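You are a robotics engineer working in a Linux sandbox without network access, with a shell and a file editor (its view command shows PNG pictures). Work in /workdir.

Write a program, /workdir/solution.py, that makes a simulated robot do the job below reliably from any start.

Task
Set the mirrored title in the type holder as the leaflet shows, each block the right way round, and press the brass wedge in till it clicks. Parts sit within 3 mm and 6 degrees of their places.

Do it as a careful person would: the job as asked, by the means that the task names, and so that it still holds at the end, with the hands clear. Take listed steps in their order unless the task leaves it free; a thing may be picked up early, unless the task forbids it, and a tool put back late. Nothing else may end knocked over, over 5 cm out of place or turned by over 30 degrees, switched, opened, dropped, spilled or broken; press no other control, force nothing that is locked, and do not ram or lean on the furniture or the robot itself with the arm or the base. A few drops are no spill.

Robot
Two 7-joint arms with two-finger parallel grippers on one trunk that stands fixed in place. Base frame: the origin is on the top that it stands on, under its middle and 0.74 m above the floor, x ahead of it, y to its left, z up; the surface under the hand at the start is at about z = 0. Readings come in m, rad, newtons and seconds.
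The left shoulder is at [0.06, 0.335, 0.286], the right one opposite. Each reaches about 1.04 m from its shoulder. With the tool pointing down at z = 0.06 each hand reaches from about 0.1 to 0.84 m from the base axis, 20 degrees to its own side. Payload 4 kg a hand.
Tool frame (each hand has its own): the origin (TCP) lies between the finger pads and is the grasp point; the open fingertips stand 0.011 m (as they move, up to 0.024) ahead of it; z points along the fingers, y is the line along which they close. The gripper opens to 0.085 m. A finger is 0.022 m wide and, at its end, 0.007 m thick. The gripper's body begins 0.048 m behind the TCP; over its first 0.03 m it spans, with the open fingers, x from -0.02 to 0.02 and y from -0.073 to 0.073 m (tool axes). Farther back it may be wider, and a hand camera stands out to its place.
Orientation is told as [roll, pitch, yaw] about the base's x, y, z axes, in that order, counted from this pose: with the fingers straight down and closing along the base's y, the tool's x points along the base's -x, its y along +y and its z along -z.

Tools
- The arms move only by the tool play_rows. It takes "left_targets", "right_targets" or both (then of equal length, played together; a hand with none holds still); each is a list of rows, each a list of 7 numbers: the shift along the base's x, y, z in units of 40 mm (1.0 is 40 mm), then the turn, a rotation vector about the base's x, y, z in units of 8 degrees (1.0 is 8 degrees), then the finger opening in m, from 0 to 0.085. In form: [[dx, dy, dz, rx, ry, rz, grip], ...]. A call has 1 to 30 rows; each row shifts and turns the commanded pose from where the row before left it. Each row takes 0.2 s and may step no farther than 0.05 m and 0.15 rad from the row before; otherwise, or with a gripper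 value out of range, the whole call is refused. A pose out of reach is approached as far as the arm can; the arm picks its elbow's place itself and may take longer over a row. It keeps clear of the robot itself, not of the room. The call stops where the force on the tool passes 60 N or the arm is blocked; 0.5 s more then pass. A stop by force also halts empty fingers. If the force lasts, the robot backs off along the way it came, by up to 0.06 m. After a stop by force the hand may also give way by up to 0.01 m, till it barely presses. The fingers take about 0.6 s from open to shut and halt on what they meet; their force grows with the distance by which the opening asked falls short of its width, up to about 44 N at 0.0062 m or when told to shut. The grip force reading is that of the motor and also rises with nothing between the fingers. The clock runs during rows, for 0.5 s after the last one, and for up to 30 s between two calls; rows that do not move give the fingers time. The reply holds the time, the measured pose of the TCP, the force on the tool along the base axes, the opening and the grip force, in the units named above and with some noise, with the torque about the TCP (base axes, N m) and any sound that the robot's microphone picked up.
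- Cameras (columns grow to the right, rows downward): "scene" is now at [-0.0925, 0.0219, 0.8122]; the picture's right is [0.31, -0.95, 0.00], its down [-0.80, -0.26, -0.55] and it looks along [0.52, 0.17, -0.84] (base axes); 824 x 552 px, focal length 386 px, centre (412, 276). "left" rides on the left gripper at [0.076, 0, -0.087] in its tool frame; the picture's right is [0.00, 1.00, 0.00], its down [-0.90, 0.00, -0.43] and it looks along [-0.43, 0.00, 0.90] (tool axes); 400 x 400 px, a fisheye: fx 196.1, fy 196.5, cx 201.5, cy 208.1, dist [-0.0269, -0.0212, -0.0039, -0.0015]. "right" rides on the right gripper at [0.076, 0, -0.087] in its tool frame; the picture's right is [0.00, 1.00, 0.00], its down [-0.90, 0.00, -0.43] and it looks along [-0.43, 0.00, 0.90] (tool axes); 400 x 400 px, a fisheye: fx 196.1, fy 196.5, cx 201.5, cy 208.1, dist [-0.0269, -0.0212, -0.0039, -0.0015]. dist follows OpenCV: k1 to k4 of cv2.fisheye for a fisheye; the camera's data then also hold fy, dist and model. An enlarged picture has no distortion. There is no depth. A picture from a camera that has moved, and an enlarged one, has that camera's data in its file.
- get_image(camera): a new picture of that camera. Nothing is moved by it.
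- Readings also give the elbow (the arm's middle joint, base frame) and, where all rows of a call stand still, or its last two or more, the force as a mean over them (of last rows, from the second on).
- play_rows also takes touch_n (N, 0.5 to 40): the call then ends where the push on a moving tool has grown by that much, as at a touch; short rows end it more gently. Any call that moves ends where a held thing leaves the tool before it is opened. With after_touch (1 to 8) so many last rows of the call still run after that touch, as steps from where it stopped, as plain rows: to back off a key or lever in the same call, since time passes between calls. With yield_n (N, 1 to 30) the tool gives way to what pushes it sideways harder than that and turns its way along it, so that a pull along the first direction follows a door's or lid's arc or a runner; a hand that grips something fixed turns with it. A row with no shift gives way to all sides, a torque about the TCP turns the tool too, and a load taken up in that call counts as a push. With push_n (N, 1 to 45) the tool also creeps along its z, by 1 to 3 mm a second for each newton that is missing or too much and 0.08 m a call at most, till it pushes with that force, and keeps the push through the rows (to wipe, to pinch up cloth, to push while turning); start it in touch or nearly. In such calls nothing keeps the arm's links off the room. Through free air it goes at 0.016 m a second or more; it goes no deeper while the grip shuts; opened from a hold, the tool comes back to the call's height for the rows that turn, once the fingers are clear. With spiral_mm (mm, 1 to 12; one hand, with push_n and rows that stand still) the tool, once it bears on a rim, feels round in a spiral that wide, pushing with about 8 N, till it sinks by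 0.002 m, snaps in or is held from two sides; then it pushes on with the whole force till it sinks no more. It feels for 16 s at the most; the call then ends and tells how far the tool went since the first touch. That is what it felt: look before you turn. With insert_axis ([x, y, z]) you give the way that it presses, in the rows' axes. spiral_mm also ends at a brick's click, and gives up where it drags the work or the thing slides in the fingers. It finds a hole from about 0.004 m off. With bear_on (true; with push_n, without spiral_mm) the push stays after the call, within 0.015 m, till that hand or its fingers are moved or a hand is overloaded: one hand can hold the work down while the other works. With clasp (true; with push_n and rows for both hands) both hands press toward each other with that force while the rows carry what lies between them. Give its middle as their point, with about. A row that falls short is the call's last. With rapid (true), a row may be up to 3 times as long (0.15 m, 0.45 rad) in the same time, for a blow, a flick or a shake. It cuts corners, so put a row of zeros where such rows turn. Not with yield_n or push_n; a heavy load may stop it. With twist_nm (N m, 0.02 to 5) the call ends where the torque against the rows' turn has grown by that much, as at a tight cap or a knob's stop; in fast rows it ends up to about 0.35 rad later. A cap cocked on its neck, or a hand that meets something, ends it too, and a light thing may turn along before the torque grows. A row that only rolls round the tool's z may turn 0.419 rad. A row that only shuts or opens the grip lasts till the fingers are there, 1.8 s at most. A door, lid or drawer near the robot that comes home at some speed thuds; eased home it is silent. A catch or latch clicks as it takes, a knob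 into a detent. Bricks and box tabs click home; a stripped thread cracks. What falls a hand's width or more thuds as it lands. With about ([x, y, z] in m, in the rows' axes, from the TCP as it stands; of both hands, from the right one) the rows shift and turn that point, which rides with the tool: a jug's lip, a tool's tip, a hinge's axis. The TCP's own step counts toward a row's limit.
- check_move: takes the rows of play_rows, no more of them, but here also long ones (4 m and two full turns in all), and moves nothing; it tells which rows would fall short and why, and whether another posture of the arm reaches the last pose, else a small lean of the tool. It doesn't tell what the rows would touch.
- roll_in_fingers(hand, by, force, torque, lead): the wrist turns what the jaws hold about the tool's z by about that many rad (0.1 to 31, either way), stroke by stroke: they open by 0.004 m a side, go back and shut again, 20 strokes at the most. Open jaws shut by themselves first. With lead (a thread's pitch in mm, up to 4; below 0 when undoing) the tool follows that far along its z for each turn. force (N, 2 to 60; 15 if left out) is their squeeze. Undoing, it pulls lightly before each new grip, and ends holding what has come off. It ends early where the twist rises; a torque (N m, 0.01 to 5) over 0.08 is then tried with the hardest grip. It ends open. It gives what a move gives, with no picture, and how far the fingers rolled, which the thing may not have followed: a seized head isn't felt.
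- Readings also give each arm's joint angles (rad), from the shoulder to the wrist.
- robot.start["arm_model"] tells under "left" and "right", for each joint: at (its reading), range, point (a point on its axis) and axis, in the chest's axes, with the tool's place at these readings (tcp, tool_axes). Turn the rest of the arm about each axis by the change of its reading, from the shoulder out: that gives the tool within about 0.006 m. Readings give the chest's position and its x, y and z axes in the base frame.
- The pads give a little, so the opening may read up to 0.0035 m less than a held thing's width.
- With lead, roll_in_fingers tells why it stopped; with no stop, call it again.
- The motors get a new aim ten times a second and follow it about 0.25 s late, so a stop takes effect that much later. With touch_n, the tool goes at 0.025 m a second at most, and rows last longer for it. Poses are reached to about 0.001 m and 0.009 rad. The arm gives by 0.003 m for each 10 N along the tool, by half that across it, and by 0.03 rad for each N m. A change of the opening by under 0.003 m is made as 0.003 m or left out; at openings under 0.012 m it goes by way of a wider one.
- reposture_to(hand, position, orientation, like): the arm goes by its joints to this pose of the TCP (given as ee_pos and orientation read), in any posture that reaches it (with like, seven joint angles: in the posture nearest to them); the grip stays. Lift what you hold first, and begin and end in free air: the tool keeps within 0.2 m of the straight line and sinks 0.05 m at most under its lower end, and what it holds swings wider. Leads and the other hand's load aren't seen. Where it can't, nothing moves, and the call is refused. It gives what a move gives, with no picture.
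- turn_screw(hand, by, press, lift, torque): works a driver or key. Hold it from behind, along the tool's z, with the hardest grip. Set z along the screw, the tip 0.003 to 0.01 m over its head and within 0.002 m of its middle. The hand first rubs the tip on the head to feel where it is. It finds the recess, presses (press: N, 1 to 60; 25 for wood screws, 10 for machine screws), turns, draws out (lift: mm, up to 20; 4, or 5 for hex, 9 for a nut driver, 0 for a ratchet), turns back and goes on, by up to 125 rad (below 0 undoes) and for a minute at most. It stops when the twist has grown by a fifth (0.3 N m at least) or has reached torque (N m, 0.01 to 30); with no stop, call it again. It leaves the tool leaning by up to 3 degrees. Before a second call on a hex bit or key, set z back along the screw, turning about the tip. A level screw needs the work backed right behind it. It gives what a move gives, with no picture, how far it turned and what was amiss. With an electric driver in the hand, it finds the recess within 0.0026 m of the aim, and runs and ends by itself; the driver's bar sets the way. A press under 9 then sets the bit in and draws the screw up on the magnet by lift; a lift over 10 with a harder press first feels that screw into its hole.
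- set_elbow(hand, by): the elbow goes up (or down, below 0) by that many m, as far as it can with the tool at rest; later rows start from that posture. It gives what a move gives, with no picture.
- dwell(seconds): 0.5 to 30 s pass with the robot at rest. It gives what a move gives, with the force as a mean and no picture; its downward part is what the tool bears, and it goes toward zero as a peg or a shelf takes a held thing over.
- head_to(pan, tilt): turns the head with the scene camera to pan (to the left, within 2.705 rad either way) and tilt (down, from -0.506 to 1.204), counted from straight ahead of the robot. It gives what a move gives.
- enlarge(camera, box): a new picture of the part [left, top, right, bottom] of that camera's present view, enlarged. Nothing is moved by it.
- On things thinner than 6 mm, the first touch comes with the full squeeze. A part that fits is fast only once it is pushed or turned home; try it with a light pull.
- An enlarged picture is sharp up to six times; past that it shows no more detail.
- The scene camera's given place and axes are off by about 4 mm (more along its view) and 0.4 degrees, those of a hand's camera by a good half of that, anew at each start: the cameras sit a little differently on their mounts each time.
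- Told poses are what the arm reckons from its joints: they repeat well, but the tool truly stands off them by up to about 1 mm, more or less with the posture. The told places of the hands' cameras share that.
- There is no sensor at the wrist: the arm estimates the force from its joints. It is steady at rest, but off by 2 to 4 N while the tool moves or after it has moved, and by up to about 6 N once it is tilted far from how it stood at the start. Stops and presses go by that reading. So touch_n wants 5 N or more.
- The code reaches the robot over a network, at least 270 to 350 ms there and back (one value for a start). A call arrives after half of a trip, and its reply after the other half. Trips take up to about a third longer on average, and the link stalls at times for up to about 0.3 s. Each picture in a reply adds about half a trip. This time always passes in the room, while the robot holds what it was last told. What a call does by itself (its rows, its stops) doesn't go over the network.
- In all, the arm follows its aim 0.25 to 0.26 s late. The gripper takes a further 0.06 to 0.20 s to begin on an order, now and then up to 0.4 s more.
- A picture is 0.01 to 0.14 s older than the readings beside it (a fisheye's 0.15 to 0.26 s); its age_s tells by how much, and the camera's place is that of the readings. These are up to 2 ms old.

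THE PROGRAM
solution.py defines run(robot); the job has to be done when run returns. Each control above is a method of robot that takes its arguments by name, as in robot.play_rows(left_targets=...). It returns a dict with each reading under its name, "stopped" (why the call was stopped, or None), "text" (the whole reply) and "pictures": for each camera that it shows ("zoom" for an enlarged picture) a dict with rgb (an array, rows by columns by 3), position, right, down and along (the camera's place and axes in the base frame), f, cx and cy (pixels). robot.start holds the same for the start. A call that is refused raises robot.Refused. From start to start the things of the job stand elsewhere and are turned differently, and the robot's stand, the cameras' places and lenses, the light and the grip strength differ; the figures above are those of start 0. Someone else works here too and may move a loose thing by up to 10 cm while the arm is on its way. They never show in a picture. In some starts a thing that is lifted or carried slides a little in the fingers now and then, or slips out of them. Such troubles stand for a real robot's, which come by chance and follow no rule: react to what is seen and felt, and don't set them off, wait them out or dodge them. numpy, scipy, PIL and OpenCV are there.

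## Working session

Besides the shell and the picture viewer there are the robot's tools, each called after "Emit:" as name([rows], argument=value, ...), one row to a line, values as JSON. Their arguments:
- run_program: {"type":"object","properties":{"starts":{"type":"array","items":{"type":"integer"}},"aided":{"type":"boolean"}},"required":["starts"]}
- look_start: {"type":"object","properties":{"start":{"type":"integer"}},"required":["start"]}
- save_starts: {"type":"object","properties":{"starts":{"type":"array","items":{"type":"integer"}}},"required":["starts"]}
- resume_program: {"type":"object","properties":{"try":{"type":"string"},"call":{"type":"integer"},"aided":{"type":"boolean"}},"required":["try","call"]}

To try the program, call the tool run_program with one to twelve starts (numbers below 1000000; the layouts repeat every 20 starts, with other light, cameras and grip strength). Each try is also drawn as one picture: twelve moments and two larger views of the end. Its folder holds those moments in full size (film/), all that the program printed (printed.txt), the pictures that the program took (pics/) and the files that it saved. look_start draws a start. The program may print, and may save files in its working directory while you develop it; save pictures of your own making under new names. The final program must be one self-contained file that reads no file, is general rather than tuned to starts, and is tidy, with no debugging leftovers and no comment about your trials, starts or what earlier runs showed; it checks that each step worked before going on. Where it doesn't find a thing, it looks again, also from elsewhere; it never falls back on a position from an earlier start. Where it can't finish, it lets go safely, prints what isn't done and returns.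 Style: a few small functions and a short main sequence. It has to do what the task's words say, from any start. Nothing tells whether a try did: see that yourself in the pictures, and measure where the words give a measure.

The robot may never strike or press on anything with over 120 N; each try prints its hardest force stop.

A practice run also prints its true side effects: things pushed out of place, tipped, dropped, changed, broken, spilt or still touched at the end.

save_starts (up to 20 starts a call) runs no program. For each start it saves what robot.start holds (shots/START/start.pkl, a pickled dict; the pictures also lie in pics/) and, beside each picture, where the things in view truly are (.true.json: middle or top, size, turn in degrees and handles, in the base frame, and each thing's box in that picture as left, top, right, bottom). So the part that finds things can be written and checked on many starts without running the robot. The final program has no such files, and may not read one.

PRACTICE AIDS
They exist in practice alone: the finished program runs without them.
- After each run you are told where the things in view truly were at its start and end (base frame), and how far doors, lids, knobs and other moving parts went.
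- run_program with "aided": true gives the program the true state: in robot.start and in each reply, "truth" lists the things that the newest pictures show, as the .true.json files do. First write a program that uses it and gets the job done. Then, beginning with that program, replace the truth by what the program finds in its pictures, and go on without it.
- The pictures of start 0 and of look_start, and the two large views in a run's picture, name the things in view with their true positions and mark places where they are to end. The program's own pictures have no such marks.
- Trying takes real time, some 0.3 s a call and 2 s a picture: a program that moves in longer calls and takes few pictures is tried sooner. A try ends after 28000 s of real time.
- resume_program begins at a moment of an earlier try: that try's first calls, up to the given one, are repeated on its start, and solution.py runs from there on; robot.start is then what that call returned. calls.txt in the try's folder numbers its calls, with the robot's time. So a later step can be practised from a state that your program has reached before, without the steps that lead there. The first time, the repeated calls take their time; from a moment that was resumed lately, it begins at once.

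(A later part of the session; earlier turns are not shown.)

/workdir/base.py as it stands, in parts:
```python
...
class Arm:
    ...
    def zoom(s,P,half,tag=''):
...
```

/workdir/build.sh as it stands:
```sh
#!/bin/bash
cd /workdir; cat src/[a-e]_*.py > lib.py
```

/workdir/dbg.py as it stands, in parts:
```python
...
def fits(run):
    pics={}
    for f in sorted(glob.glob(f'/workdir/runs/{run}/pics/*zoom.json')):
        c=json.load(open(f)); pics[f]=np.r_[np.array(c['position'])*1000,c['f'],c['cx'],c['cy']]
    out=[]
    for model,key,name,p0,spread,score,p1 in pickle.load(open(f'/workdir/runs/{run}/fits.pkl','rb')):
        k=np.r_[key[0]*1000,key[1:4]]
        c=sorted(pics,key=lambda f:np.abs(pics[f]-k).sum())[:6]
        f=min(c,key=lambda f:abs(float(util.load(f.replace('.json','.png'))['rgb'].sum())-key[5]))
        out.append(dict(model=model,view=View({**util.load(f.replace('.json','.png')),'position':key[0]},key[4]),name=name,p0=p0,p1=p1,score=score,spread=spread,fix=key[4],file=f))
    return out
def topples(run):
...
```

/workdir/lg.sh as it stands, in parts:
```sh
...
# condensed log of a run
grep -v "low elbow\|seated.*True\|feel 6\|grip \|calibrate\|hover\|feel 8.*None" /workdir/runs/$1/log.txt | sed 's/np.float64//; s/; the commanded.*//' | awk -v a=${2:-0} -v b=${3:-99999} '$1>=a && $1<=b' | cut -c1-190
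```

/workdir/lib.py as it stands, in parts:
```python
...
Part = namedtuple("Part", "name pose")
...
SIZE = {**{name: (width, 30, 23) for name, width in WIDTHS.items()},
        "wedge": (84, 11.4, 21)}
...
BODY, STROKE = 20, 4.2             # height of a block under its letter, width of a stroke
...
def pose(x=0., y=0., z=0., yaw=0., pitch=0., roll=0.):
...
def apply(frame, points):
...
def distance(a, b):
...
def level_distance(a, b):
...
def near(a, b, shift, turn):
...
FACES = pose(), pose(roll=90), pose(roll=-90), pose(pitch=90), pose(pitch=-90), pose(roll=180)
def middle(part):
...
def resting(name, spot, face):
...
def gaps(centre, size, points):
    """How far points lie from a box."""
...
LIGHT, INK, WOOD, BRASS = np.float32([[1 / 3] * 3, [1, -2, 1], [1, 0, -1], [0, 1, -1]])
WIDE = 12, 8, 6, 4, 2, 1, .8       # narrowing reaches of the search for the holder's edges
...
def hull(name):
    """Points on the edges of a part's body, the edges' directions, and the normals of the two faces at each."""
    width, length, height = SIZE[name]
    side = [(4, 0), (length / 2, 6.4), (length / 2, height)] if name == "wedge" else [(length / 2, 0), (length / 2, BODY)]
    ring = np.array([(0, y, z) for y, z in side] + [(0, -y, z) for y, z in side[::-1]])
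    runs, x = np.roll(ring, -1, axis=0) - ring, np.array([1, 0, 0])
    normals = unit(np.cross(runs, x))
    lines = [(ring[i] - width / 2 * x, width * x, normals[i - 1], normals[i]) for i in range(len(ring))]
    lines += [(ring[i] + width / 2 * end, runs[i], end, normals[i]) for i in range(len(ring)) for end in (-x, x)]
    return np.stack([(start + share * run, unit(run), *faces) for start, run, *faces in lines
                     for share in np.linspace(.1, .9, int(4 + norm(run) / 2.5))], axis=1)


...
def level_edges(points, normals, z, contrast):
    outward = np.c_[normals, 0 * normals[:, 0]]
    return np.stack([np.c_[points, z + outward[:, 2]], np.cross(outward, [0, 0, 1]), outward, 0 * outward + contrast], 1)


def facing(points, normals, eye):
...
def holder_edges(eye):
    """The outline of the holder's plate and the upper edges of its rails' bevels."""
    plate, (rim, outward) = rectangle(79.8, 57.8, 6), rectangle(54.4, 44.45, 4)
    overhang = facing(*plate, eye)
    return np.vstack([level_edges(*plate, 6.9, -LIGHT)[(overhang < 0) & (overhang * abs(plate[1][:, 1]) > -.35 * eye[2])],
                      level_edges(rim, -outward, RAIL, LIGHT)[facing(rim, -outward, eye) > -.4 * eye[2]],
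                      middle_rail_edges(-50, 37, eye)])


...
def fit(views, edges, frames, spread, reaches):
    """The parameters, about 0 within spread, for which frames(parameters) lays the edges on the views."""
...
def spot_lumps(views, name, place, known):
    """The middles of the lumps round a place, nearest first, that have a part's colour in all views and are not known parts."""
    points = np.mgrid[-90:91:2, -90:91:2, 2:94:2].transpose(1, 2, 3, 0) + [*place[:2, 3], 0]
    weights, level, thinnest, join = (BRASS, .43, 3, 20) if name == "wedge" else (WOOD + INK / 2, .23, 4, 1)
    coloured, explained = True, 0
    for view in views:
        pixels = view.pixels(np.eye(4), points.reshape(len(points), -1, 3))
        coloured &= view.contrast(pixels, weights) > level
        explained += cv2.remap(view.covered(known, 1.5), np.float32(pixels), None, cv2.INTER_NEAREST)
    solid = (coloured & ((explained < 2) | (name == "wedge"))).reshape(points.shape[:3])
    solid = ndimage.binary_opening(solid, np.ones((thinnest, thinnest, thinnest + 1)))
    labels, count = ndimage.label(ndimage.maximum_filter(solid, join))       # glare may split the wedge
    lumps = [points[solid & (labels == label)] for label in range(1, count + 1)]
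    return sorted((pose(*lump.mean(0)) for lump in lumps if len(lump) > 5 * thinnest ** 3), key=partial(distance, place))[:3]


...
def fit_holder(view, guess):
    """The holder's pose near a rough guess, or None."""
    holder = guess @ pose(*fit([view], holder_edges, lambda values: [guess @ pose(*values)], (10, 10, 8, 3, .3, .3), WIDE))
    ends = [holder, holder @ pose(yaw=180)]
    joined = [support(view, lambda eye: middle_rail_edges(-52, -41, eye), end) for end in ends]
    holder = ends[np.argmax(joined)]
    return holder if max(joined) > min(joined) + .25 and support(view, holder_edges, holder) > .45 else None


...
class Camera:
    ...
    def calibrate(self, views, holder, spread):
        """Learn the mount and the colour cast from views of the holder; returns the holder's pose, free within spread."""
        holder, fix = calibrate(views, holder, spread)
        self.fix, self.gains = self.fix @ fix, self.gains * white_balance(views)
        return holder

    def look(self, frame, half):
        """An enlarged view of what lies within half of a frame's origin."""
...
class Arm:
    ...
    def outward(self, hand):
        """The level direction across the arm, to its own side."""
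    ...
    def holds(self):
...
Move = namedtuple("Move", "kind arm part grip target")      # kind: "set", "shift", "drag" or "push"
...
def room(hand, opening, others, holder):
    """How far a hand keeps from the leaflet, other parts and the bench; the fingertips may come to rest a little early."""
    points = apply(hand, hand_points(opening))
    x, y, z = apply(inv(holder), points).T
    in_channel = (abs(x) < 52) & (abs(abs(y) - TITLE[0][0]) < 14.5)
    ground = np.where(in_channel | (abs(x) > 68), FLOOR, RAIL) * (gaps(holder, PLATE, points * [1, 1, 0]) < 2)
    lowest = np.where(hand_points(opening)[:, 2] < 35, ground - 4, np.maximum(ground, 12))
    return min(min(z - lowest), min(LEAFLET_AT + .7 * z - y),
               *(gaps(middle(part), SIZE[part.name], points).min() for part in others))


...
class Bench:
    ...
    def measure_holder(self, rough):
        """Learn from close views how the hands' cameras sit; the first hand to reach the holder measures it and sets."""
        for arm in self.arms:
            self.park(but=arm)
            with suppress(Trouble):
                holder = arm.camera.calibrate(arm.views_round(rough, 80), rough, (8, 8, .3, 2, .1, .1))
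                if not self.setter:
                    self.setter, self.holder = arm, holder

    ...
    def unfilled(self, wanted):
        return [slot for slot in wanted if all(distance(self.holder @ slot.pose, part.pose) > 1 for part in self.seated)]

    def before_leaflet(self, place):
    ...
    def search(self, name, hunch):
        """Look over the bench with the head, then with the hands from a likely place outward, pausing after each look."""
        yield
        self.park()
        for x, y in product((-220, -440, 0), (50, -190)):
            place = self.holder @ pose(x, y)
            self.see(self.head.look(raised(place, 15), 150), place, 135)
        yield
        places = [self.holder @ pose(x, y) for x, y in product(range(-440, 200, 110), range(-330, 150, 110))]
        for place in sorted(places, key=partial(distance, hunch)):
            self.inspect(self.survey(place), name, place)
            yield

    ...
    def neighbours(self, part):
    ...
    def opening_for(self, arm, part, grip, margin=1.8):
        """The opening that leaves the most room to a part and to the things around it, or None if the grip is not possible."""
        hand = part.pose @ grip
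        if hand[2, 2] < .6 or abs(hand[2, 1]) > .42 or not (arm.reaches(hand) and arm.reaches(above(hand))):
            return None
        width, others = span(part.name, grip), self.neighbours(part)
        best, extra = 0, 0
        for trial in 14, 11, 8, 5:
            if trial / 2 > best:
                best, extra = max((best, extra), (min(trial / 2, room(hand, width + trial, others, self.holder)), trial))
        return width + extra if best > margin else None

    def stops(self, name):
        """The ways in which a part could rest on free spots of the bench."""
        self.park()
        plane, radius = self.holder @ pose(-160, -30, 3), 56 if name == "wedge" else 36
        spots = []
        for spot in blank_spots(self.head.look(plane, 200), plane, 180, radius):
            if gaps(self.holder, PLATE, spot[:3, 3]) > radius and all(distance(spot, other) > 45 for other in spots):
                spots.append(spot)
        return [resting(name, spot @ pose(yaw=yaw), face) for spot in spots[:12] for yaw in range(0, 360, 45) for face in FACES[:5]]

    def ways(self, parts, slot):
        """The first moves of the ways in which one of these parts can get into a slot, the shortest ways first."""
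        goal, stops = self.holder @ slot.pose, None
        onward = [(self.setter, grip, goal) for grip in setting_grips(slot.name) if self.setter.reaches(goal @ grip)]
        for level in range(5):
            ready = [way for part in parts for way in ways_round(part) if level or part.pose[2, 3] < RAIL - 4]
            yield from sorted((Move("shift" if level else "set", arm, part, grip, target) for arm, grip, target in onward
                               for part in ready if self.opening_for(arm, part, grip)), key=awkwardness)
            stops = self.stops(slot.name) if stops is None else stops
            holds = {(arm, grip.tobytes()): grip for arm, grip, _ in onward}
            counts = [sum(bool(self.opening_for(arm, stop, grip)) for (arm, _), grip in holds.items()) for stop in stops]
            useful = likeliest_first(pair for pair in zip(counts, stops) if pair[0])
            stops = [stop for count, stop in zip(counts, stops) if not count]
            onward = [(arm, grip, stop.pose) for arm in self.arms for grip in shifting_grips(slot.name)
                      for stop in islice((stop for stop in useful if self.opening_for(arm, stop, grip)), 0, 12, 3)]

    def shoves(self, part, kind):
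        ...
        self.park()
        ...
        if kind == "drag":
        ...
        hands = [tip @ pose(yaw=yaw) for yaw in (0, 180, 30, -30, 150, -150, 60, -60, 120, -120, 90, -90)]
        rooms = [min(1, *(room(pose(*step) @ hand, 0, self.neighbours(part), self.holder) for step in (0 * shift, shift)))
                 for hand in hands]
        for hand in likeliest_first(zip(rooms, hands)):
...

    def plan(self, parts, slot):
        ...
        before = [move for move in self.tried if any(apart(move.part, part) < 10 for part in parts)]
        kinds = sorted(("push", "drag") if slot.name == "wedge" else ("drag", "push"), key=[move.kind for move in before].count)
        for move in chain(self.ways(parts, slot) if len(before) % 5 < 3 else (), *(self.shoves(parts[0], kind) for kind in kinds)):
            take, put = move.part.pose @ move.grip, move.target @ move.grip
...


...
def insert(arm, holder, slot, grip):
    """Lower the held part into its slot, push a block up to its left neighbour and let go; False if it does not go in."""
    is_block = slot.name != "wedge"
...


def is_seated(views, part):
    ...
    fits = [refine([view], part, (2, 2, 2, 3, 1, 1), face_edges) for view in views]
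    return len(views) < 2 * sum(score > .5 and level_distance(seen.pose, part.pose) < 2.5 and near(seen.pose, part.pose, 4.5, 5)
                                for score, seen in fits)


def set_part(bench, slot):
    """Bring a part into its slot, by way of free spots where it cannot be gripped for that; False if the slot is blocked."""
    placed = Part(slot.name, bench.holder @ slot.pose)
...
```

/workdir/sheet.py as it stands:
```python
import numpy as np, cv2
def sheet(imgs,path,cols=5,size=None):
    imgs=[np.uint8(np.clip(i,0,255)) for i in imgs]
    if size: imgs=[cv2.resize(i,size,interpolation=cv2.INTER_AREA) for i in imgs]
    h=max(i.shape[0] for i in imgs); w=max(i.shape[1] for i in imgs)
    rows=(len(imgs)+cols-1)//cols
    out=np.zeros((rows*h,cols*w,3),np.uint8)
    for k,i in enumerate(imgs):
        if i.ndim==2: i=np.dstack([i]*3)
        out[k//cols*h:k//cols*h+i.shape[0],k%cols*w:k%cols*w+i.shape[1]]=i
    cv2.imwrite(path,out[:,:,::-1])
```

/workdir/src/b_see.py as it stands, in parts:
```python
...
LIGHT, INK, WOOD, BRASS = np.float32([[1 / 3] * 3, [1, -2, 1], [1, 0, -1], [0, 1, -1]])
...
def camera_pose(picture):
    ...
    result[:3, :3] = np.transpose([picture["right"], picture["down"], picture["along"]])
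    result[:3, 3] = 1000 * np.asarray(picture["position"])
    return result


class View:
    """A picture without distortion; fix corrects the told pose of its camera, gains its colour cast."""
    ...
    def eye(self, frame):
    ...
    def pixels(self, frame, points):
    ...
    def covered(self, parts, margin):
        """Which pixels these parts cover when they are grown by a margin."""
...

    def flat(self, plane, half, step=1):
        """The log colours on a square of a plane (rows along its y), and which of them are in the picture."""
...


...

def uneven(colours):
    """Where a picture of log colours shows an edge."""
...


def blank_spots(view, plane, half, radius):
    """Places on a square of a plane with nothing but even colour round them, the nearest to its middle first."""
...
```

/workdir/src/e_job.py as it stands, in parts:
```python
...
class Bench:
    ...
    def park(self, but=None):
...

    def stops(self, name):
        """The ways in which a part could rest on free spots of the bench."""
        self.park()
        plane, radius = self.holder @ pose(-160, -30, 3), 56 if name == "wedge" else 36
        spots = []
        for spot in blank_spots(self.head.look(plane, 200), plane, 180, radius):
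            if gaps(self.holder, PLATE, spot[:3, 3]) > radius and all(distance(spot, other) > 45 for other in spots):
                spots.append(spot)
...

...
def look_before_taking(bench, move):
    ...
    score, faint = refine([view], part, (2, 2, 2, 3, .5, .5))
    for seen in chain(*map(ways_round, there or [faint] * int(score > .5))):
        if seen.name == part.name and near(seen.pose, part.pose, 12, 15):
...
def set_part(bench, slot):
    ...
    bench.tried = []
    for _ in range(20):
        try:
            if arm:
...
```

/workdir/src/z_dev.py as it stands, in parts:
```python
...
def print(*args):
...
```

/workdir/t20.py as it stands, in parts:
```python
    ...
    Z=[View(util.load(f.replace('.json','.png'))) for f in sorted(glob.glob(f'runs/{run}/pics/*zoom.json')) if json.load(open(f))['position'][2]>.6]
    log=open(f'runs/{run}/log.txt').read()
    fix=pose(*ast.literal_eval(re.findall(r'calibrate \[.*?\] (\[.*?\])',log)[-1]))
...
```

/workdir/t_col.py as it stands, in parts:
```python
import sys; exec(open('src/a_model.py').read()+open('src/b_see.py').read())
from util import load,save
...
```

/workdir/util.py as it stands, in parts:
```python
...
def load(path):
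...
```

```bash
cd /workdir; grep "PLAN\|again\|stray\|CLOSE\|feel 15" runs/030_start30/log.txt | cut -c1-170 | sed 's/np.float64//g;s/\.[0-9]\b//g' | head -52; python - <<'E'
from dbg import *
T=[t for t in topples('030_start30') if t['name']=='wedge']
print([[(x['centre'][:2],x['yaw']) for x in t['truth'] if 'board' in x['name']] for t in T][::3])
E
```

```text
   786 CLOSE ROWS
   811    feel 15 [-1, -1, -0] None 
   832    feel 15 [0, 0, -0] None 
   878    stray A [([179, -86, 8, -135, 0, -0], (0.78))]
   916    stray B [([158, -107, 8, -135, 1, 0], (0.85))]
   916 PLAN A right set 30 [179, -86, 7, -135, 0, 0] -> [182, -83, 8, -135, -0, 0] leans 0 0 cpu 0
   966 PLAN B left shift 30 [157, -107, 7, -135, -0, 0] -> [258, 73, 2, -135, -0, 0] leans 0 0 cpu 1
  1023    stray B [([258, 73, 6, -135, 0, 0], (0.97))]
  1023 PLAN B right set 30 [258, 73, 6, -135, 0, 0] -> [165, -99, 8, -135, -0, 0] leans 1 0 cpu 0
  1405    stray wedge [([234, 24, 7, -42, -0, 101], (0.79))]
  1426 PLAN wedge right push 22 [234, 24, 7, -42, -0, 101] -> [106, 113, 7, -42, -0, 101] leans 0 0 cpu 5
  1459    feel 15 [34, -21, 3] None 
  1500    stray wedge [([137, 83, 5, 132, 0, 89], (0.78))]
  1520 PLAN wedge right shift 21 [137, 83, 5, -47, -0, -89] -> [336, 122, 8, 44, 0, -90] leans 1 0 cpu 5
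  1542 the fingers did not get hold of wedge; trying again
  1556    stray wedge [([137, 83, 5, 132, 0, 89], (0))]
  1579 PLAN wedge right shift 21 [137, 83, 5, -47, -0, -89] -> [336, 122, 8, 44, 0, -90] leans 1 0 cpu 6
  1600 the fingers did not get hold of wedge; trying again
  1613    stray wedge [([137, 83, 5, 132, 0, 88], (0.78))]
  1636 PLAN wedge right shift 21 [137, 83, 5, -47, -0, -88] -> [322, 137, 8, -135, -0, -90] leans 1 0 cpu 5
  1657 the fingers did not get hold of wedge; trying again
  1675    stray wedge [([136, 83, 5, -47, -0, -89], (0.76))]
  1697 PLAN wedge right push 21 [136, 83, 5, -47, -0, -89] -> [90, 149, 5, -47, -0, -89] leans 0 0 cpu 0
  1721    feel 15 [1, -0, -0] None 
  1762    stray wedge [([87, 138, 5, 135, -0, 92], (0.76))]
  1782 PLAN wedge right shift 21 [87, 138, 5, -44, 0, -92] -> [322, 136, 8, 44, 0, -90] leans 2 0 cpu 4
  1830    stray wedge [([323, 137, 12, 44, -0, -93], (0.77))]
  1850 PLAN wedge left push 21 [323, 137, 12, 44, -0, -93] -> [345, 158, 12, 44, -0, -93] leans 0 0 cpu 0
  1874    feel 15 [-0, 0, -1] None 
  1930    stray wedge [([342, 156, 12, 45, -0, -92], (0.73))]
  1949 PLAN wedge left push 21 [342, 156, 12, 45, -0, -92] -> [317, 137, 12, 45, -0, -92] leans 0 0 cpu 0
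  1972    feel 15 [2, -0, -1] None 
  2025    stray wedge [([322, 137, 11, 45, 0, -89], (0.75))]
  2044 PLAN wedge left drag 21 [322, 137, 11, 45, 0, -89] -> [346, 144, 11, 45, 0, -89] leans 0 0 cpu 0
  2066    feel 15 [-1, -0, 1] None 
  2098    stray wedge [([345, 143, 12, 45, 0, -91], (0.77))]
  2120 PLAN wedge left push 21 [345, 143, 12, 45, 0, -91] -> [363, 168, 12, 45, 0, -91] leans 0 0 cpu 0
  2144    feel 15 [1, 0, 0] None 
  2198    stray wedge [([364, 164, 11, -134, 0, 91], (0.77))]
  2217 PLAN wedge left shift 21 [364, 164, 11, -134, 0, 91] -> [265, 95, 44, 65, -90, 69] leans 45 45 cpu 1
  2280    stray wedge [([264, 94, 47, 123, -90, 10], (0.78))]
  2303 PLAN wedge right shift 11 [264, 94, 47, 123, -90, 10] -> [315, 172, 44, 65, -90, -20] leans 0 0 cpu 1
  2343    stray wedge [([316, 173, 47, -128, -89, 172], (0))]
  2363 PLAN wedge left shift 11 [316, 173, 47, -128, -89, 172] -> [279, 80, 2, -90, -0, -0] leans 45 45 cpu 0
  2377 wedge is no longer where it was; trying again
  2402    stray wedge [([316, 173, 47, -117, -89, 161], (0.89))]
  2423 PLAN wedge left shift 11 [316, 173, 47, -117, -89, 161] -> [272, 87, 2, -90, -0, -0] leans 45 45 cpu 0
  2435 wedge is no longer where it was; trying again
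  2461    stray wedge [([316, 173, 47, -125, -89, 170], (0.89))]
  2482 PLAN wedge left shift 11 [316, 173, 47, -125, -89, 170] -> [279, 80, 2, -135, -0, 0] leans 45 45 cpu 0
  2549    stray wedge [([278, 79, 5, -135, 0, -0], (0.75))]
  2549 PLAN wedge right set 11 [278, 79, 5, 44, -0, 0] -> [133, -92, 8, -45, -0, -0] leans 0 0 cpu 0
[[([0.314, 0.122], -132.0)], [([0.314, 0.122], -132.0)], [([0.314, 0.122], -132.0)], [([0.314, 0.122], -132.0)], [([0.314, 0.122], -132.0)], [([0.314, 0.122], -132.0)], [([0.309, 0.13], -136.0)], [([0.309, 0.13], -136.0)], [([0.309, 0.13], -136.0)], [([0.309, 0.13], -136.0)], [([0.309, 0.13], -136.0)]]
```

```bash
cd /workdir; awk '$1>=1500 && $1<=1545' runs/030_start30/log.txt | cut -c1-200; python - <<'E'
from dbg import *
T=[t for t in topples('030_start30') if t['name']=='wedge']
for i,t in enumerate(T):
    if abs(t['place'][0,3]-137)<40: print(i,t['place'][:2,3],[(x['centre'],x['yaw'],x['tilt']) for x in t['truth'] if 'wedge' in x['name']])
t=[t for t in T if abs(t['place'][0,3]-137)<40][1]
sheet([v.rgb*1.2 for v in t['views']],'v/a.png',3)
E
```

```text
  1500    lumps wedge [147.0, 88.0] [[145.0, 90.0, 14.0]]
  1500    stray wedge [([137.0, 83.5, 5.9, 132.9, 0.2, 89.2], np.float64(0.78))]
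  1520 PLAN wedge right shift 21.0 [137.0, 83.5, 5.9, -47.1, -0.2, -89.2] -> [336.8, 122.7, 8.5, 44.9, 0.0, -90.0] leans 1 0 cpu 5
  1534    hover [0.1, 0.4, -0.4, -0.0, 0.0, -0.0]
  1539    feel 8 [0.4, 0.5, 5.3] stopped in row 6 (right hand): 
  1542 the fingers did not get hold of wedge; trying again
1 [167.46 406.3 ] [([0.227, 0.017, 0.006], -132.0, 90)]
4 [167.07 250.73] [([0.227, 0.017, 0.006], -132.0, 90)]
11 [166.69  95.17] [([0.227, 0.017, 0.006], -132.0, 90)]
13 [174.6  45.3] [([0.144, 0.091, 0.006], -137.0, 90)]
14 [147.39  87.69] [([0.144, 0.091, 0.006], -137.0, 90)]
15 [144.33  90.04] [([0.144, 0.091, 0.006], -137.0, 90)]
16 [144.83  89.72] [([0.144, 0.091, 0.006], -137.0, 90)]
17 [144.44  90.24] [([0.144, 0.091, 0.006], -137.0, 90)]
18 [138.08 114.08] [([0.094, 0.147, 0.006], -135.0, 90)]
```

View /workdir/v/a.png

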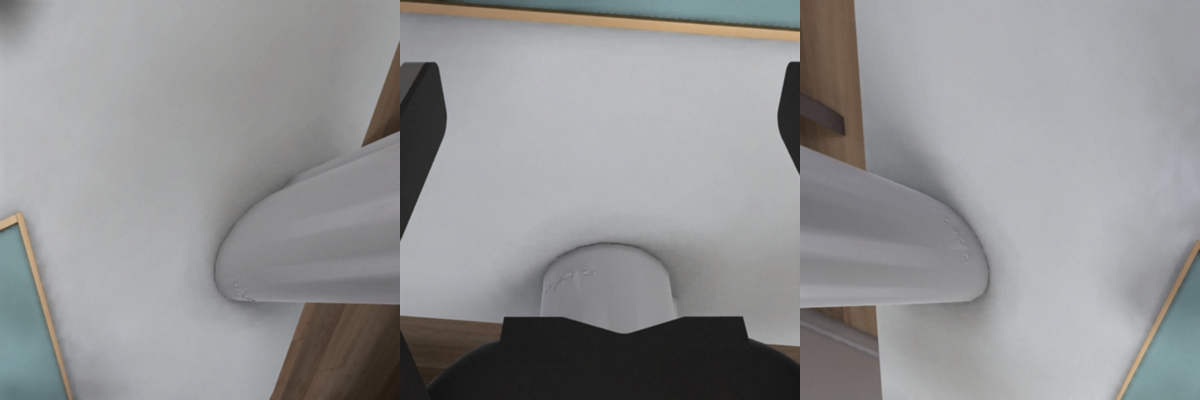

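```bash
cd /workdir; python - <<'E'
from dbg import *
T=[t for t in topples('030_start30') if t['name']=='wedge']
sheet([v.rgb*1.2 for v in T[15]['views']],'v/a.png',3)
E
```

```text
(no output)
```

View /workdir/v/a.png

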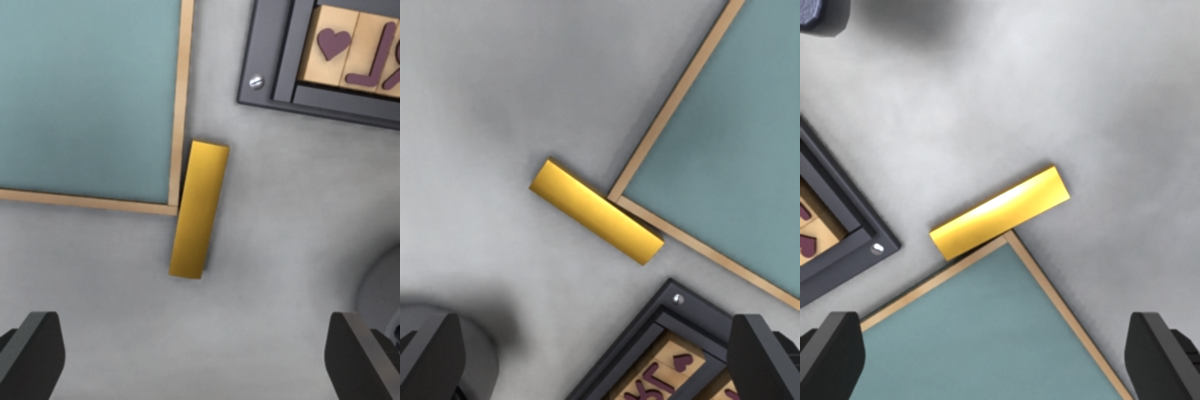

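```bash
cd /workdir; python - <<'E'
def sub(path, old, new):
    s=open(path).read(); assert s.count(old)==1,(path,old,s.count(old)); open(path,'w').write(s.replace(old,new))
sub('src/b_see.py','''    def flat(self, plane, half, step=1):''','''    def paint_out(self, parts):
        self.rgb = np.float32(cv2.inpaint(np.uint8(self.rgb.clip(0, 255)), self.covered(parts, 8), 5, cv2.INPAINT_NS))

    def flat(self, plane, half, step=1):''')
sub('src/e_job.py','''    def stops(self, name):
        """The ways in which a part could rest on free spots of the bench."""
        self.park()
        plane, radius = self.holder @ pose(-160, -30, 3), 56 if name == "wedge" else 36
        spots = []
        for spot in blank_spots(self.head.look(plane, 200), plane, 180, radius):''','''    def stops(self, name):
        """The ways in which a part could rest on free spots of the bench; the wedge may also need its own place."""
        self.park()
        plane, radius = self.holder @ pose(-160, -30, 3), 56 if name == "wedge" else 36
        view, spots = self.head.look(plane, 200), []
        view.paint_out(part for part in self.loose if part.name == name == "wedge")
        for spot in blank_spots(view, plane, 180, radius):''')
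sub('src/e_job.py','int(score > .5))','int(score > .35))')
sub('src/e_job.py','for _ in range(20):\n        try:','for _ in range(30):\n        try:')
E
./build.sh; cat > t21.py <<'E'
from dbg import *
import re,ast
run='030_start30'
log=open(f'runs/{run}/log.txt').read()
cal=re.findall(r'calibrate (\[.*?\]) (\[.*?\])',log)
holder=pose(*ast.literal_eval(cal[-1][0])); fix=pose(*ast.literal_eval(cal[-1][1]))
plane=holder@pose(-160,-30,3)
Z=[View(util.load(f.replace('.json','.png')),fix) for f in sorted(glob.glob(f'runs/{run}/pics/*zoom.json')) if json.load(open(f))['position'][2]>.6]
Z=[v for v in Z if norm(v.pixels(plane,np.zeros((1,3)))[0]-np.array(v.rgb.shape[1::-1])/2)<12]
P=[Part('wedge',pose(*ast.literal_eval(m))) for m in re.findall(r'PLAN wedge \w+ \w+ \S+ (\[.*?\])',log)]
print(len(Z),len(P)); ims=[]
for v in Z[-11:-3]:
    p=max(P,key=lambda p:(np.log(v.rgb+8)@BRASS)[v.covered([p],0)>0].mean())
    v.paint_out([p]); img=np.uint8(v.rgb*1.2.__float__()).copy() if 0 else np.uint8(np.clip(v.rgb*1.2,0,255)).copy()
    for s in blank_spots(v,plane,180,56): cv2.circle(img,tuple(np.int32(v.pixels(s,np.zeros((1,3)))[0])),2,(255,0,0),-1)
    ims.append(cv2.resize(img,(300,300)))
sheet(ims,'v/a.png',4)
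E
python t21.py
```

```text
15 16
```

View /workdir/v/a.png

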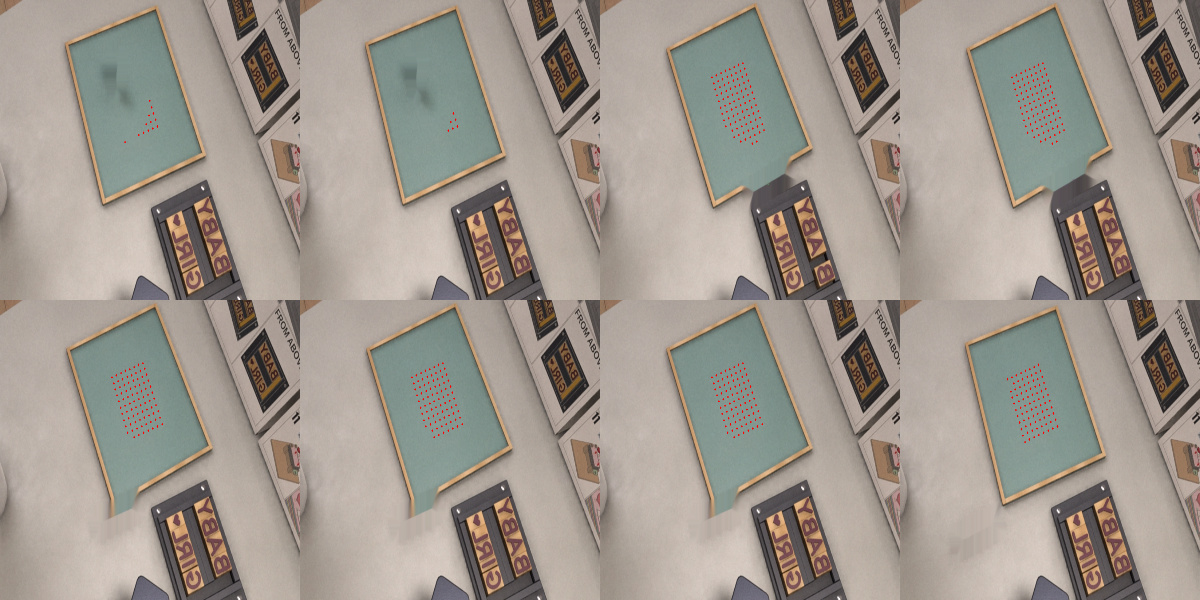

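```bash
cd /workdir; python - <<'E'
def sub(path, old, new):
    s=open(path).read(); assert s.count(old)==1,(path,old,s.count(old)); open(path,'w').write(s.replace(old,new))
sub('src/b_see.py','''    def paint_out(self, parts):
        self.rgb = np.float32(cv2.inpaint(np.uint8(self.rgb.clip(0, 255)), self.covered(parts, 8), 5, cv2.INPAINT_NS))
''','''    def clutter(self, points, ignored, margin):
        """From 0 to 1, whether rows of points lie outside the picture or on edges other than those of these parts."""
        steps = cv2.morphologyEx(cv2.blur(np.log(self.rgb + 8), (2, 2)), cv2.MORPH_GRADIENT, np.ones((3, 3)))
        edges = np.float32((steps.max(2) > .1) & (self.covered(ignored, margin) == 0))
        return cv2.remap(edges, np.float32(self.pixels(np.eye(4), points)), None, cv2.INTER_LINEAR, borderValue=1)
''')
s=open('src/b_see.py').read()
i=s.index('def uneven(')
s=s[:i]+'''def square(plane, half):
    """Rows of points, 2 mm apart, on a square of a plane."""
    return apply(plane, np.mgrid[-half:half + 1:2, -half:half + 1:2, 0:1].T[0])


def blank_spots(view, plane, radius, ignored):
    """Places on a plane with nothing but even colour round them, the nearest to its origin first."""
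    disc = cv2.getStructuringElement(cv2.MORPH_ELLIPSE, (radius + 1, radius + 1))
    blank = cv2.erode(np.uint8(view.clutter(square(plane, 180), ignored, 10) < .5), disc, borderValue=0)
    return [plane @ pose(x, y) for y, x in sorted(10 * np.argwhere(blank[::5, ::5]) - 180, key=norm)]


def way_out(view, part, holder, headings):
    """The shift along one heading's x that slides a part over the least clutter to a place with room round it."""
    centre = middle(part)
    level = square(pose(*centre[:3, 3]), 200)
    clutter = view.clutter(level + [0, 0, 3], [part], 1.5)
    under, beside = (cv2.filter2D(clutter, -1, np.float32(gaps(centre, np.add(SIZE[part.name], grown), level) == 0))
                     for grown in (-8, 28))

    def cost(shift):
        x, y, _ = np.int32(np.linspace(0 * shift, shift, 30) / 2 + 100.5).T
        toward_leaflet = max(0, apply(inv(holder), centre[:3, 3] + shift)[1] - 40)
        return 6 * under[y, x].max() + beside[y[-1], x[-1]] + norm(shift) / 2 + 2 * toward_leaflet

    return min((length * heading[:3, 0] for heading in headings for length in range(25, 151, 25)), key=cost)
'''
open('src/b_see.py','w').write(s)
sub('src/e_job.py','''        view, spots = self.head.look(plane, 200), []
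        view.paint_out(part for part in self.loose if part.name == name == "wedge")
        for spot in blank_spots(view, plane, 180, radius):''','''        ignored, spots = [part for part in self.loose if part.name == name == "wedge"], []
        for spot in blank_spots(self.head.look(plane, 200), plane, radius, ignored):''')
E
./build.sh; cat > t21.py <<'E'
from dbg import *
import re,ast,sys
ims=[]
for run in sys.argv[1:]:
    log=open(f'runs/{run}/log.txt').read()
    cal=re.findall(r'calibrate (\[.*?\]) (\[.*?\])',log)
    holder=pose(*ast.literal_eval(cal[-1][0])); fix=pose(*ast.literal_eval(cal[-1][1]))
    plane=holder@pose(-160,-30,3)
    Z=[View(util.load(f.replace('.json','.png')),fix) for f in sorted(glob.glob(f'runs/{run}/pics/*zoom.json')) if json.load(open(f))['position'][2]>.6]
    Z=[v for v in Z if norm(v.pixels(plane,np.zeros((1,3)))[0]-np.array(v.rgb.shape[1::-1])/2)<12]
    P=[Part('wedge',pose(*ast.literal_eval(m))) for m in re.findall(r'PLAN wedge \w+ \w+ \S+ (\[.*?\])',log)]
    for v,r in ((Z[0],36),(Z[-1],56)):
        p=max(P,key=lambda p:(np.log(v.rgb+8)@BRASS)[v.covered([p],0)>0].mean())
        img=np.uint8(np.clip(v.rgb*1.2,0,255)).copy()
        for s in blank_spots(v,plane,r,[p]*(r>40)): cv2.circle(img,tuple(np.int32(v.pixels(s,np.zeros((1,3)))[0])),2,(255,0,0),-1)
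        ims.append(cv2.resize(img,(300,300)))
sheet(ims,'v/a.png',4)
E
python t21.py 030_start30 023_start32 024_start35 024_start23 022_start27 023_start26
```

```text
Traceback (most recent call last):
  File "/workdir/t21.py", line 12, in <module>
    for v,r in ((Z[0],36),(Z[-1],56)):
                 ~^^^
IndexError: list index out of range
```

View /workdir/v/a.png

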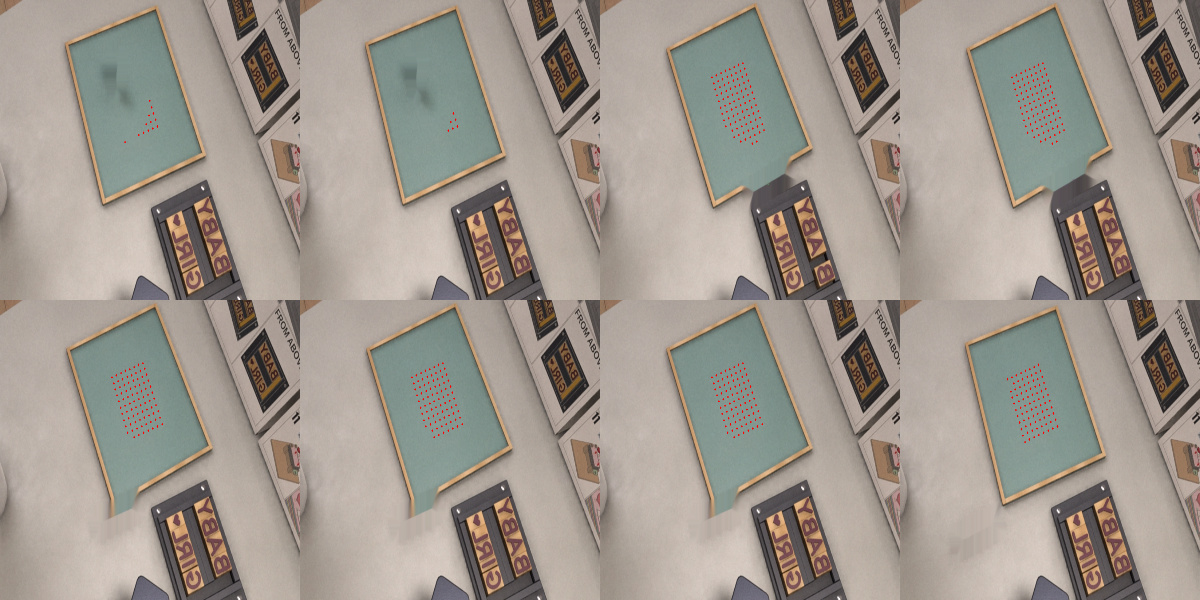

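```bash
cd /workdir; sed -i 's|/2)<12\]|/2)<25]\n    if not Z: continue|' t21.py; python t21.py 030_start30 023_start32 024_start35 024_start23 022_start27 023_start26 024_start24 022_start22 && echo ok
```

```text
ok/workdir/t21.py:14: RuntimeWarning: Mean of empty slice.
  p=max(P,key=lambda p:(np.log(v.rgb+8)@BRASS)[v.covered([p],0)>0].mean())
numpy/_core/_methods.py:144: RuntimeWarning: invalid value encountered in divide
  ret = ret.dtype.type(ret / rcount)
```

View /workdir/v/a.png

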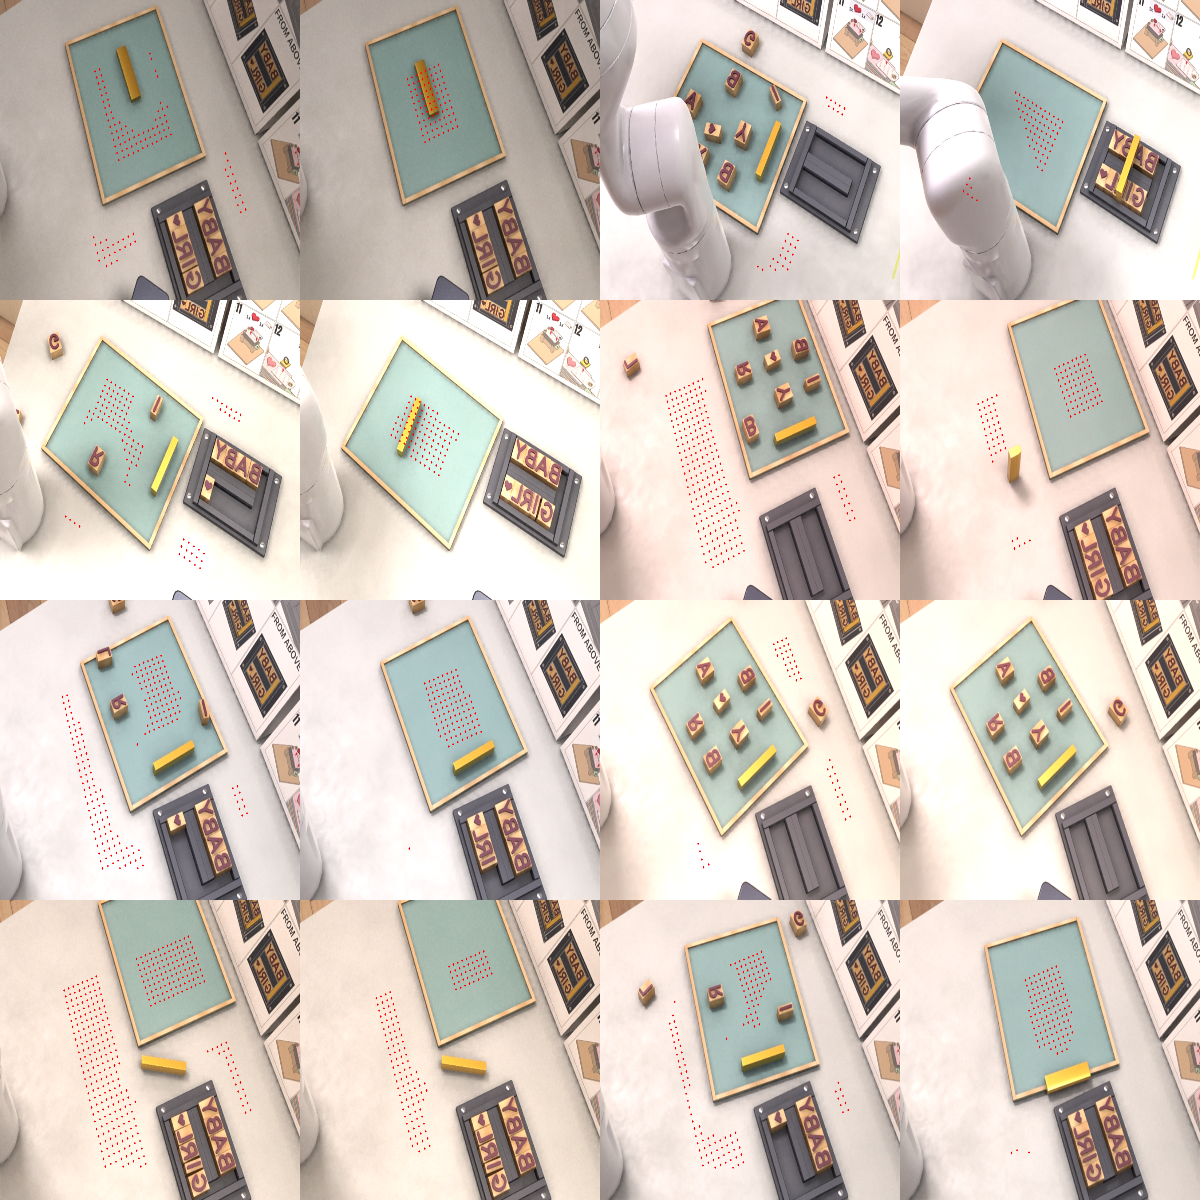

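```bash
cd /workdir; ./build.sh; wc -l lib.py; awk 'length>120{print FILENAME":"FNR": "length}' src/[a-e]_*.py; python - <<'E'
import ast,re
s=open('lib.py').read(); t=ast.parse(s)
names=[]
for n in ast.walk(t):
    if isinstance(n,(ast.FunctionDef,ast.ClassDef)): names.append(n.name)
    if isinstance(n,(ast.Import,ast.ImportFrom)): names+=[a.asname or a.name for a in n.names]
for n in t.body:
    if isinstance(n,ast.Assign): names+=[x.id for x in ast.walk(n.targets[0]) if isinstance(x,ast.Name)]
print([n for n in names if len(re.findall(r'\b'+n+r'\b',s))<2])
print(sorted(((n.end_lineno-n.lineno+1,n.name) for n in ast.walk(t) if isinstance(n,ast.FunctionDef)),reverse=True)[:10])
E
```

```text
1215 lib.py
src/b_see.py:85: 122
src/b_see.py:108: 121
src/b_see.py:157: 122
src/b_see.py:277: 128
src/b_see.py:289: 125
src/b_see.py:331: 123
src/c_arm.py:27: 122
src/d_plan.py:53: 123
src/e_job.py:21: 121
src/e_job.py:48: 121
src/e_job.py:96: 122
src/e_job.py:119: 127
src/e_job.py:127: 121
src/e_job.py:138: 132
src/e_job.py:146: 121
src/e_job.py:150: 121
src/e_job.py:169: 122
src/e_job.py:178: 128
src/e_job.py:179: 131
src/e_job.py:255: 122
src/e_job.py:276: 128
src/e_job.py:281: 125
[]
[(34, 'set_part'), (21, 'take'), (20, 'fit'), (19, 'trace_edges'), (18, 'spot_parts'), (18, 'shoves'), (18, 'run'), (17, 'insert'), (17, 'find_holder'), (16, 'spot_holders')]
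```

```bash
cd /workdir; python - <<'E'
def sub(path, old, new):
    path='src/'+path
    s=open(path).read(); assert s.count(old)==1,(path,old,s.count(old)); open(path,'w').write(s.replace(old,new))
sub('b_see.py','''    side = [(4, 0), (length / 2, 6.4), (length / 2, height)] if name == "wedge" else [(length / 2, 0), (length / 2, BODY)]
''','''    half = length / 2
    side = [(4, 0), (half, 6.4), (half, height)] if name == "wedge" else [(half, 0), (half, BODY)]
''')
sub('b_see.py','''    outward = np.c_[normals, 0 * normals[:, 0]]
    return np.stack([np.c_[points, z + outward[:, 2]], np.cross(outward, [0, 0, 1]), outward, 0 * outward + contrast], 1)''',
'''    outward = np.c_[normals, 0 * normals[:, 0]]
    points = np.c_[points, z + outward[:, 2]]
    return np.stack([points, np.cross(outward, [0, 0, 1]), outward, 0 * outward + contrast], 1)''')
sub('b_see.py','''    overhang = facing(*plate, eye)
    return np.vstack([level_edges(*plate, 6.9, -LIGHT)[(overhang < 0) & (overhang * abs(plate[1][:, 1]) > -.35 * eye[2])],''',
'''    overhang = facing(*plate, eye)
    clear = (overhang < 0) & (overhang * abs(plate[1][:, 1]) > -.35 * eye[2])
    return np.vstack([level_edges(*plate, 6.9, -LIGHT)[clear],''')
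sub('b_see.py','"""The middles of the lumps round a place, nearest first, that have a part\'s colour in all views and are not known parts."""',
'"""The middles of the unknown lumps round a place that have a part\'s colour in all views, the nearest first."""')
sub('b_see.py','''    return sorted((pose(*lump.mean(0)) for lump in lumps if len(lump) > 5 * thinnest ** 3), key=partial(distance, place))[:3]''',
'''    middles = [pose(*lump.mean(0)) for lump in lumps if len(lump) > 5 * thinnest ** 3]
    return sorted(middles, key=partial(distance, place))[:3]''')
sub('b_see.py','''    holder = guess @ pose(*fit([view], holder_edges, lambda values: [guess @ pose(*values)], (10, 10, 8, 3, .3, .3), WIDE))
    ends = [holder, holder @ pose(yaw=180)]''','''    values = fit([view], holder_edges, lambda values: [guess @ pose(*values)], (10, 10, 8, 3, .3, .3), WIDE)
    ends = [guess @ pose(*values) @ pose(yaw=yaw) for yaw in (0, 180)]''')
sub('c_arm.py','"""Learn the mount and the colour cast from views of the holder; returns the holder\'s pose, free within spread."""',
'"""Learn the mount and the colour cast from views of the holder; returns its pose, free within spread."""')
sub('d_plan.py','"""How far a hand keeps from the leaflet, other parts and the bench; the fingertips may come to rest a little early."""',
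'"""How far a hand keeps from the leaflet, other parts and the bench, on which the fingertips may just land."""')
sub('e_job.py','"""Learn from close views how the hands\' cameras sit; the first hand to reach the holder measures it and sets."""',
'"""Calibrate the hands\' cameras on the holder; the first hand to reach it measures it and is the setter."""')
sub('e_job.py','''        return [slot for slot in wanted if all(distance(self.holder @ slot.pose, part.pose) > 1 for part in self.seated)]''',
'''        return [slot for slot in wanted
                if all(distance(self.holder @ slot.pose, part.pose) > 1 for part in self.seated)]''')
sub('e_job.py','"""Look over the bench with the head, then with the hands from a likely place outward, pausing after each look."""',
'"""Look over the bench with the head, then with the hands from a likely place outward; yields between looks."""')
sub('e_job.py','"""The opening that leaves the most room to a part and to the things around it, or None if the grip is not possible."""',
'"""The opening that leaves the most room to a part and to the things around it; None if there is too little."""')
sub('e_job.py','''        best, extra = 0, 0
        for trial in 14, 11, 8, 5:
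            if trial / 2 > best:
                best, extra = max((best, extra), (min(trial / 2, room(hand, width + trial, others, self.holder)), trial))
        return width + extra if best > margin else None''','''        best, opening = margin, None
        for extra in 14, 11, 8, 5:
            if extra / 2 > best and (left := min(extra / 2, room(hand, width + extra, others, self.holder))) > best:
                best, opening = left, width + extra
        return opening''')
sub('e_job.py','''        return [resting(name, spot @ pose(yaw=yaw), face) for spot in spots[:12] for yaw in range(0, 360, 45) for face in FACES[:5]]''',
'''        return [resting(name, spot @ pose(yaw=yaw), face)
                for spot, yaw, face in product(spots[:12], range(0, 360, 45), FACES[:5])]''')
sub('e_job.py','''            yield from sorted((Move("shift" if level else "set", arm, part, grip, target) for arm, grip, target in onward
                               for part in ready if self.opening_for(arm, part, grip)), key=awkwardness)''',
'''            moves = [Move("shift" if level else "set", arm, part, grip, target)
                     for (arm, grip, target), part in product(onward, ready) if self.opening_for(arm, part, grip)]
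            yield from sorted(moves, key=awkwardness)''')
sub('e_job.py','''            counts = [sum(bool(self.opening_for(arm, stop, grip)) for (arm, _), grip in holds.items()) for stop in stops]''',
'''            counts = [sum(bool(self.opening_for(arm, stop, grip)) for (arm, _), grip in holds.items())
                      for stop in stops]''')
sub('e_job.py','''        rooms = [min(1, *(room(pose(*step) @ hand, 0, self.neighbours(part), self.holder) for step in (0 * shift, shift)))
                 for hand in hands]''','''        rooms = [min(1, *(room(end, 0, self.neighbours(part), self.holder) for end in (hand, pose(*shift) @ hand)))
                 for hand in hands]''')
sub('e_job.py','''        kinds = sorted(("push", "drag") if slot.name == "wedge" else ("drag", "push"), key=[move.kind for move in before].count)
        for move in chain(self.ways(parts, slot) if len(before) % 5 < 3 else (), *(self.shoves(parts[0], kind) for kind in kinds)):''',
'''        kinds = ("push", "drag") if slot.name == "wedge" else ("drag", "push")
        shoves = [self.shoves(parts[0], kind) for kind in sorted(kinds, key=[move.kind for move in before].count)]
        for move in chain(self.ways(parts, slot) if len(before) % 5 < 3 else (), *shoves):''')
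sub('e_job.py','"""Lower the held part into its slot, push a block up to its left neighbour and let go; False if it does not go in."""',
'"""Lower the held part into its slot, push a block up to its neighbour and let go; False if it does not go in."""')
sub('e_job.py','''    return len(views) < 2 * sum(score > .5 and level_distance(seen.pose, part.pose) < 2.5 and near(seen.pose, part.pose, 4.5, 5)
                                for score, seen in fits)''','''    votes = [level_distance(seen.pose, part.pose) < 2.5 and near(seen.pose, part.pose, 4.5, 5)
             for score, seen in fits if score > .5]
    return 2 * sum(votes) > len(views)''')
sub('e_job.py','"""Bring a part into its slot, by way of free spots where it cannot be gripped for that; False if the slot is blocked."""',
'"""Bring a part into its slot, by way of free spots if need be; False if the slot is blocked."""')
E
./build.sh; awk 'length>120{print FILENAME":"FNR": "length}' src/[a-e]_*.py; cp lib.py solution.py; python -c "import solution"; cp solution.py keep_v2.py
```

```text
(no output)
```

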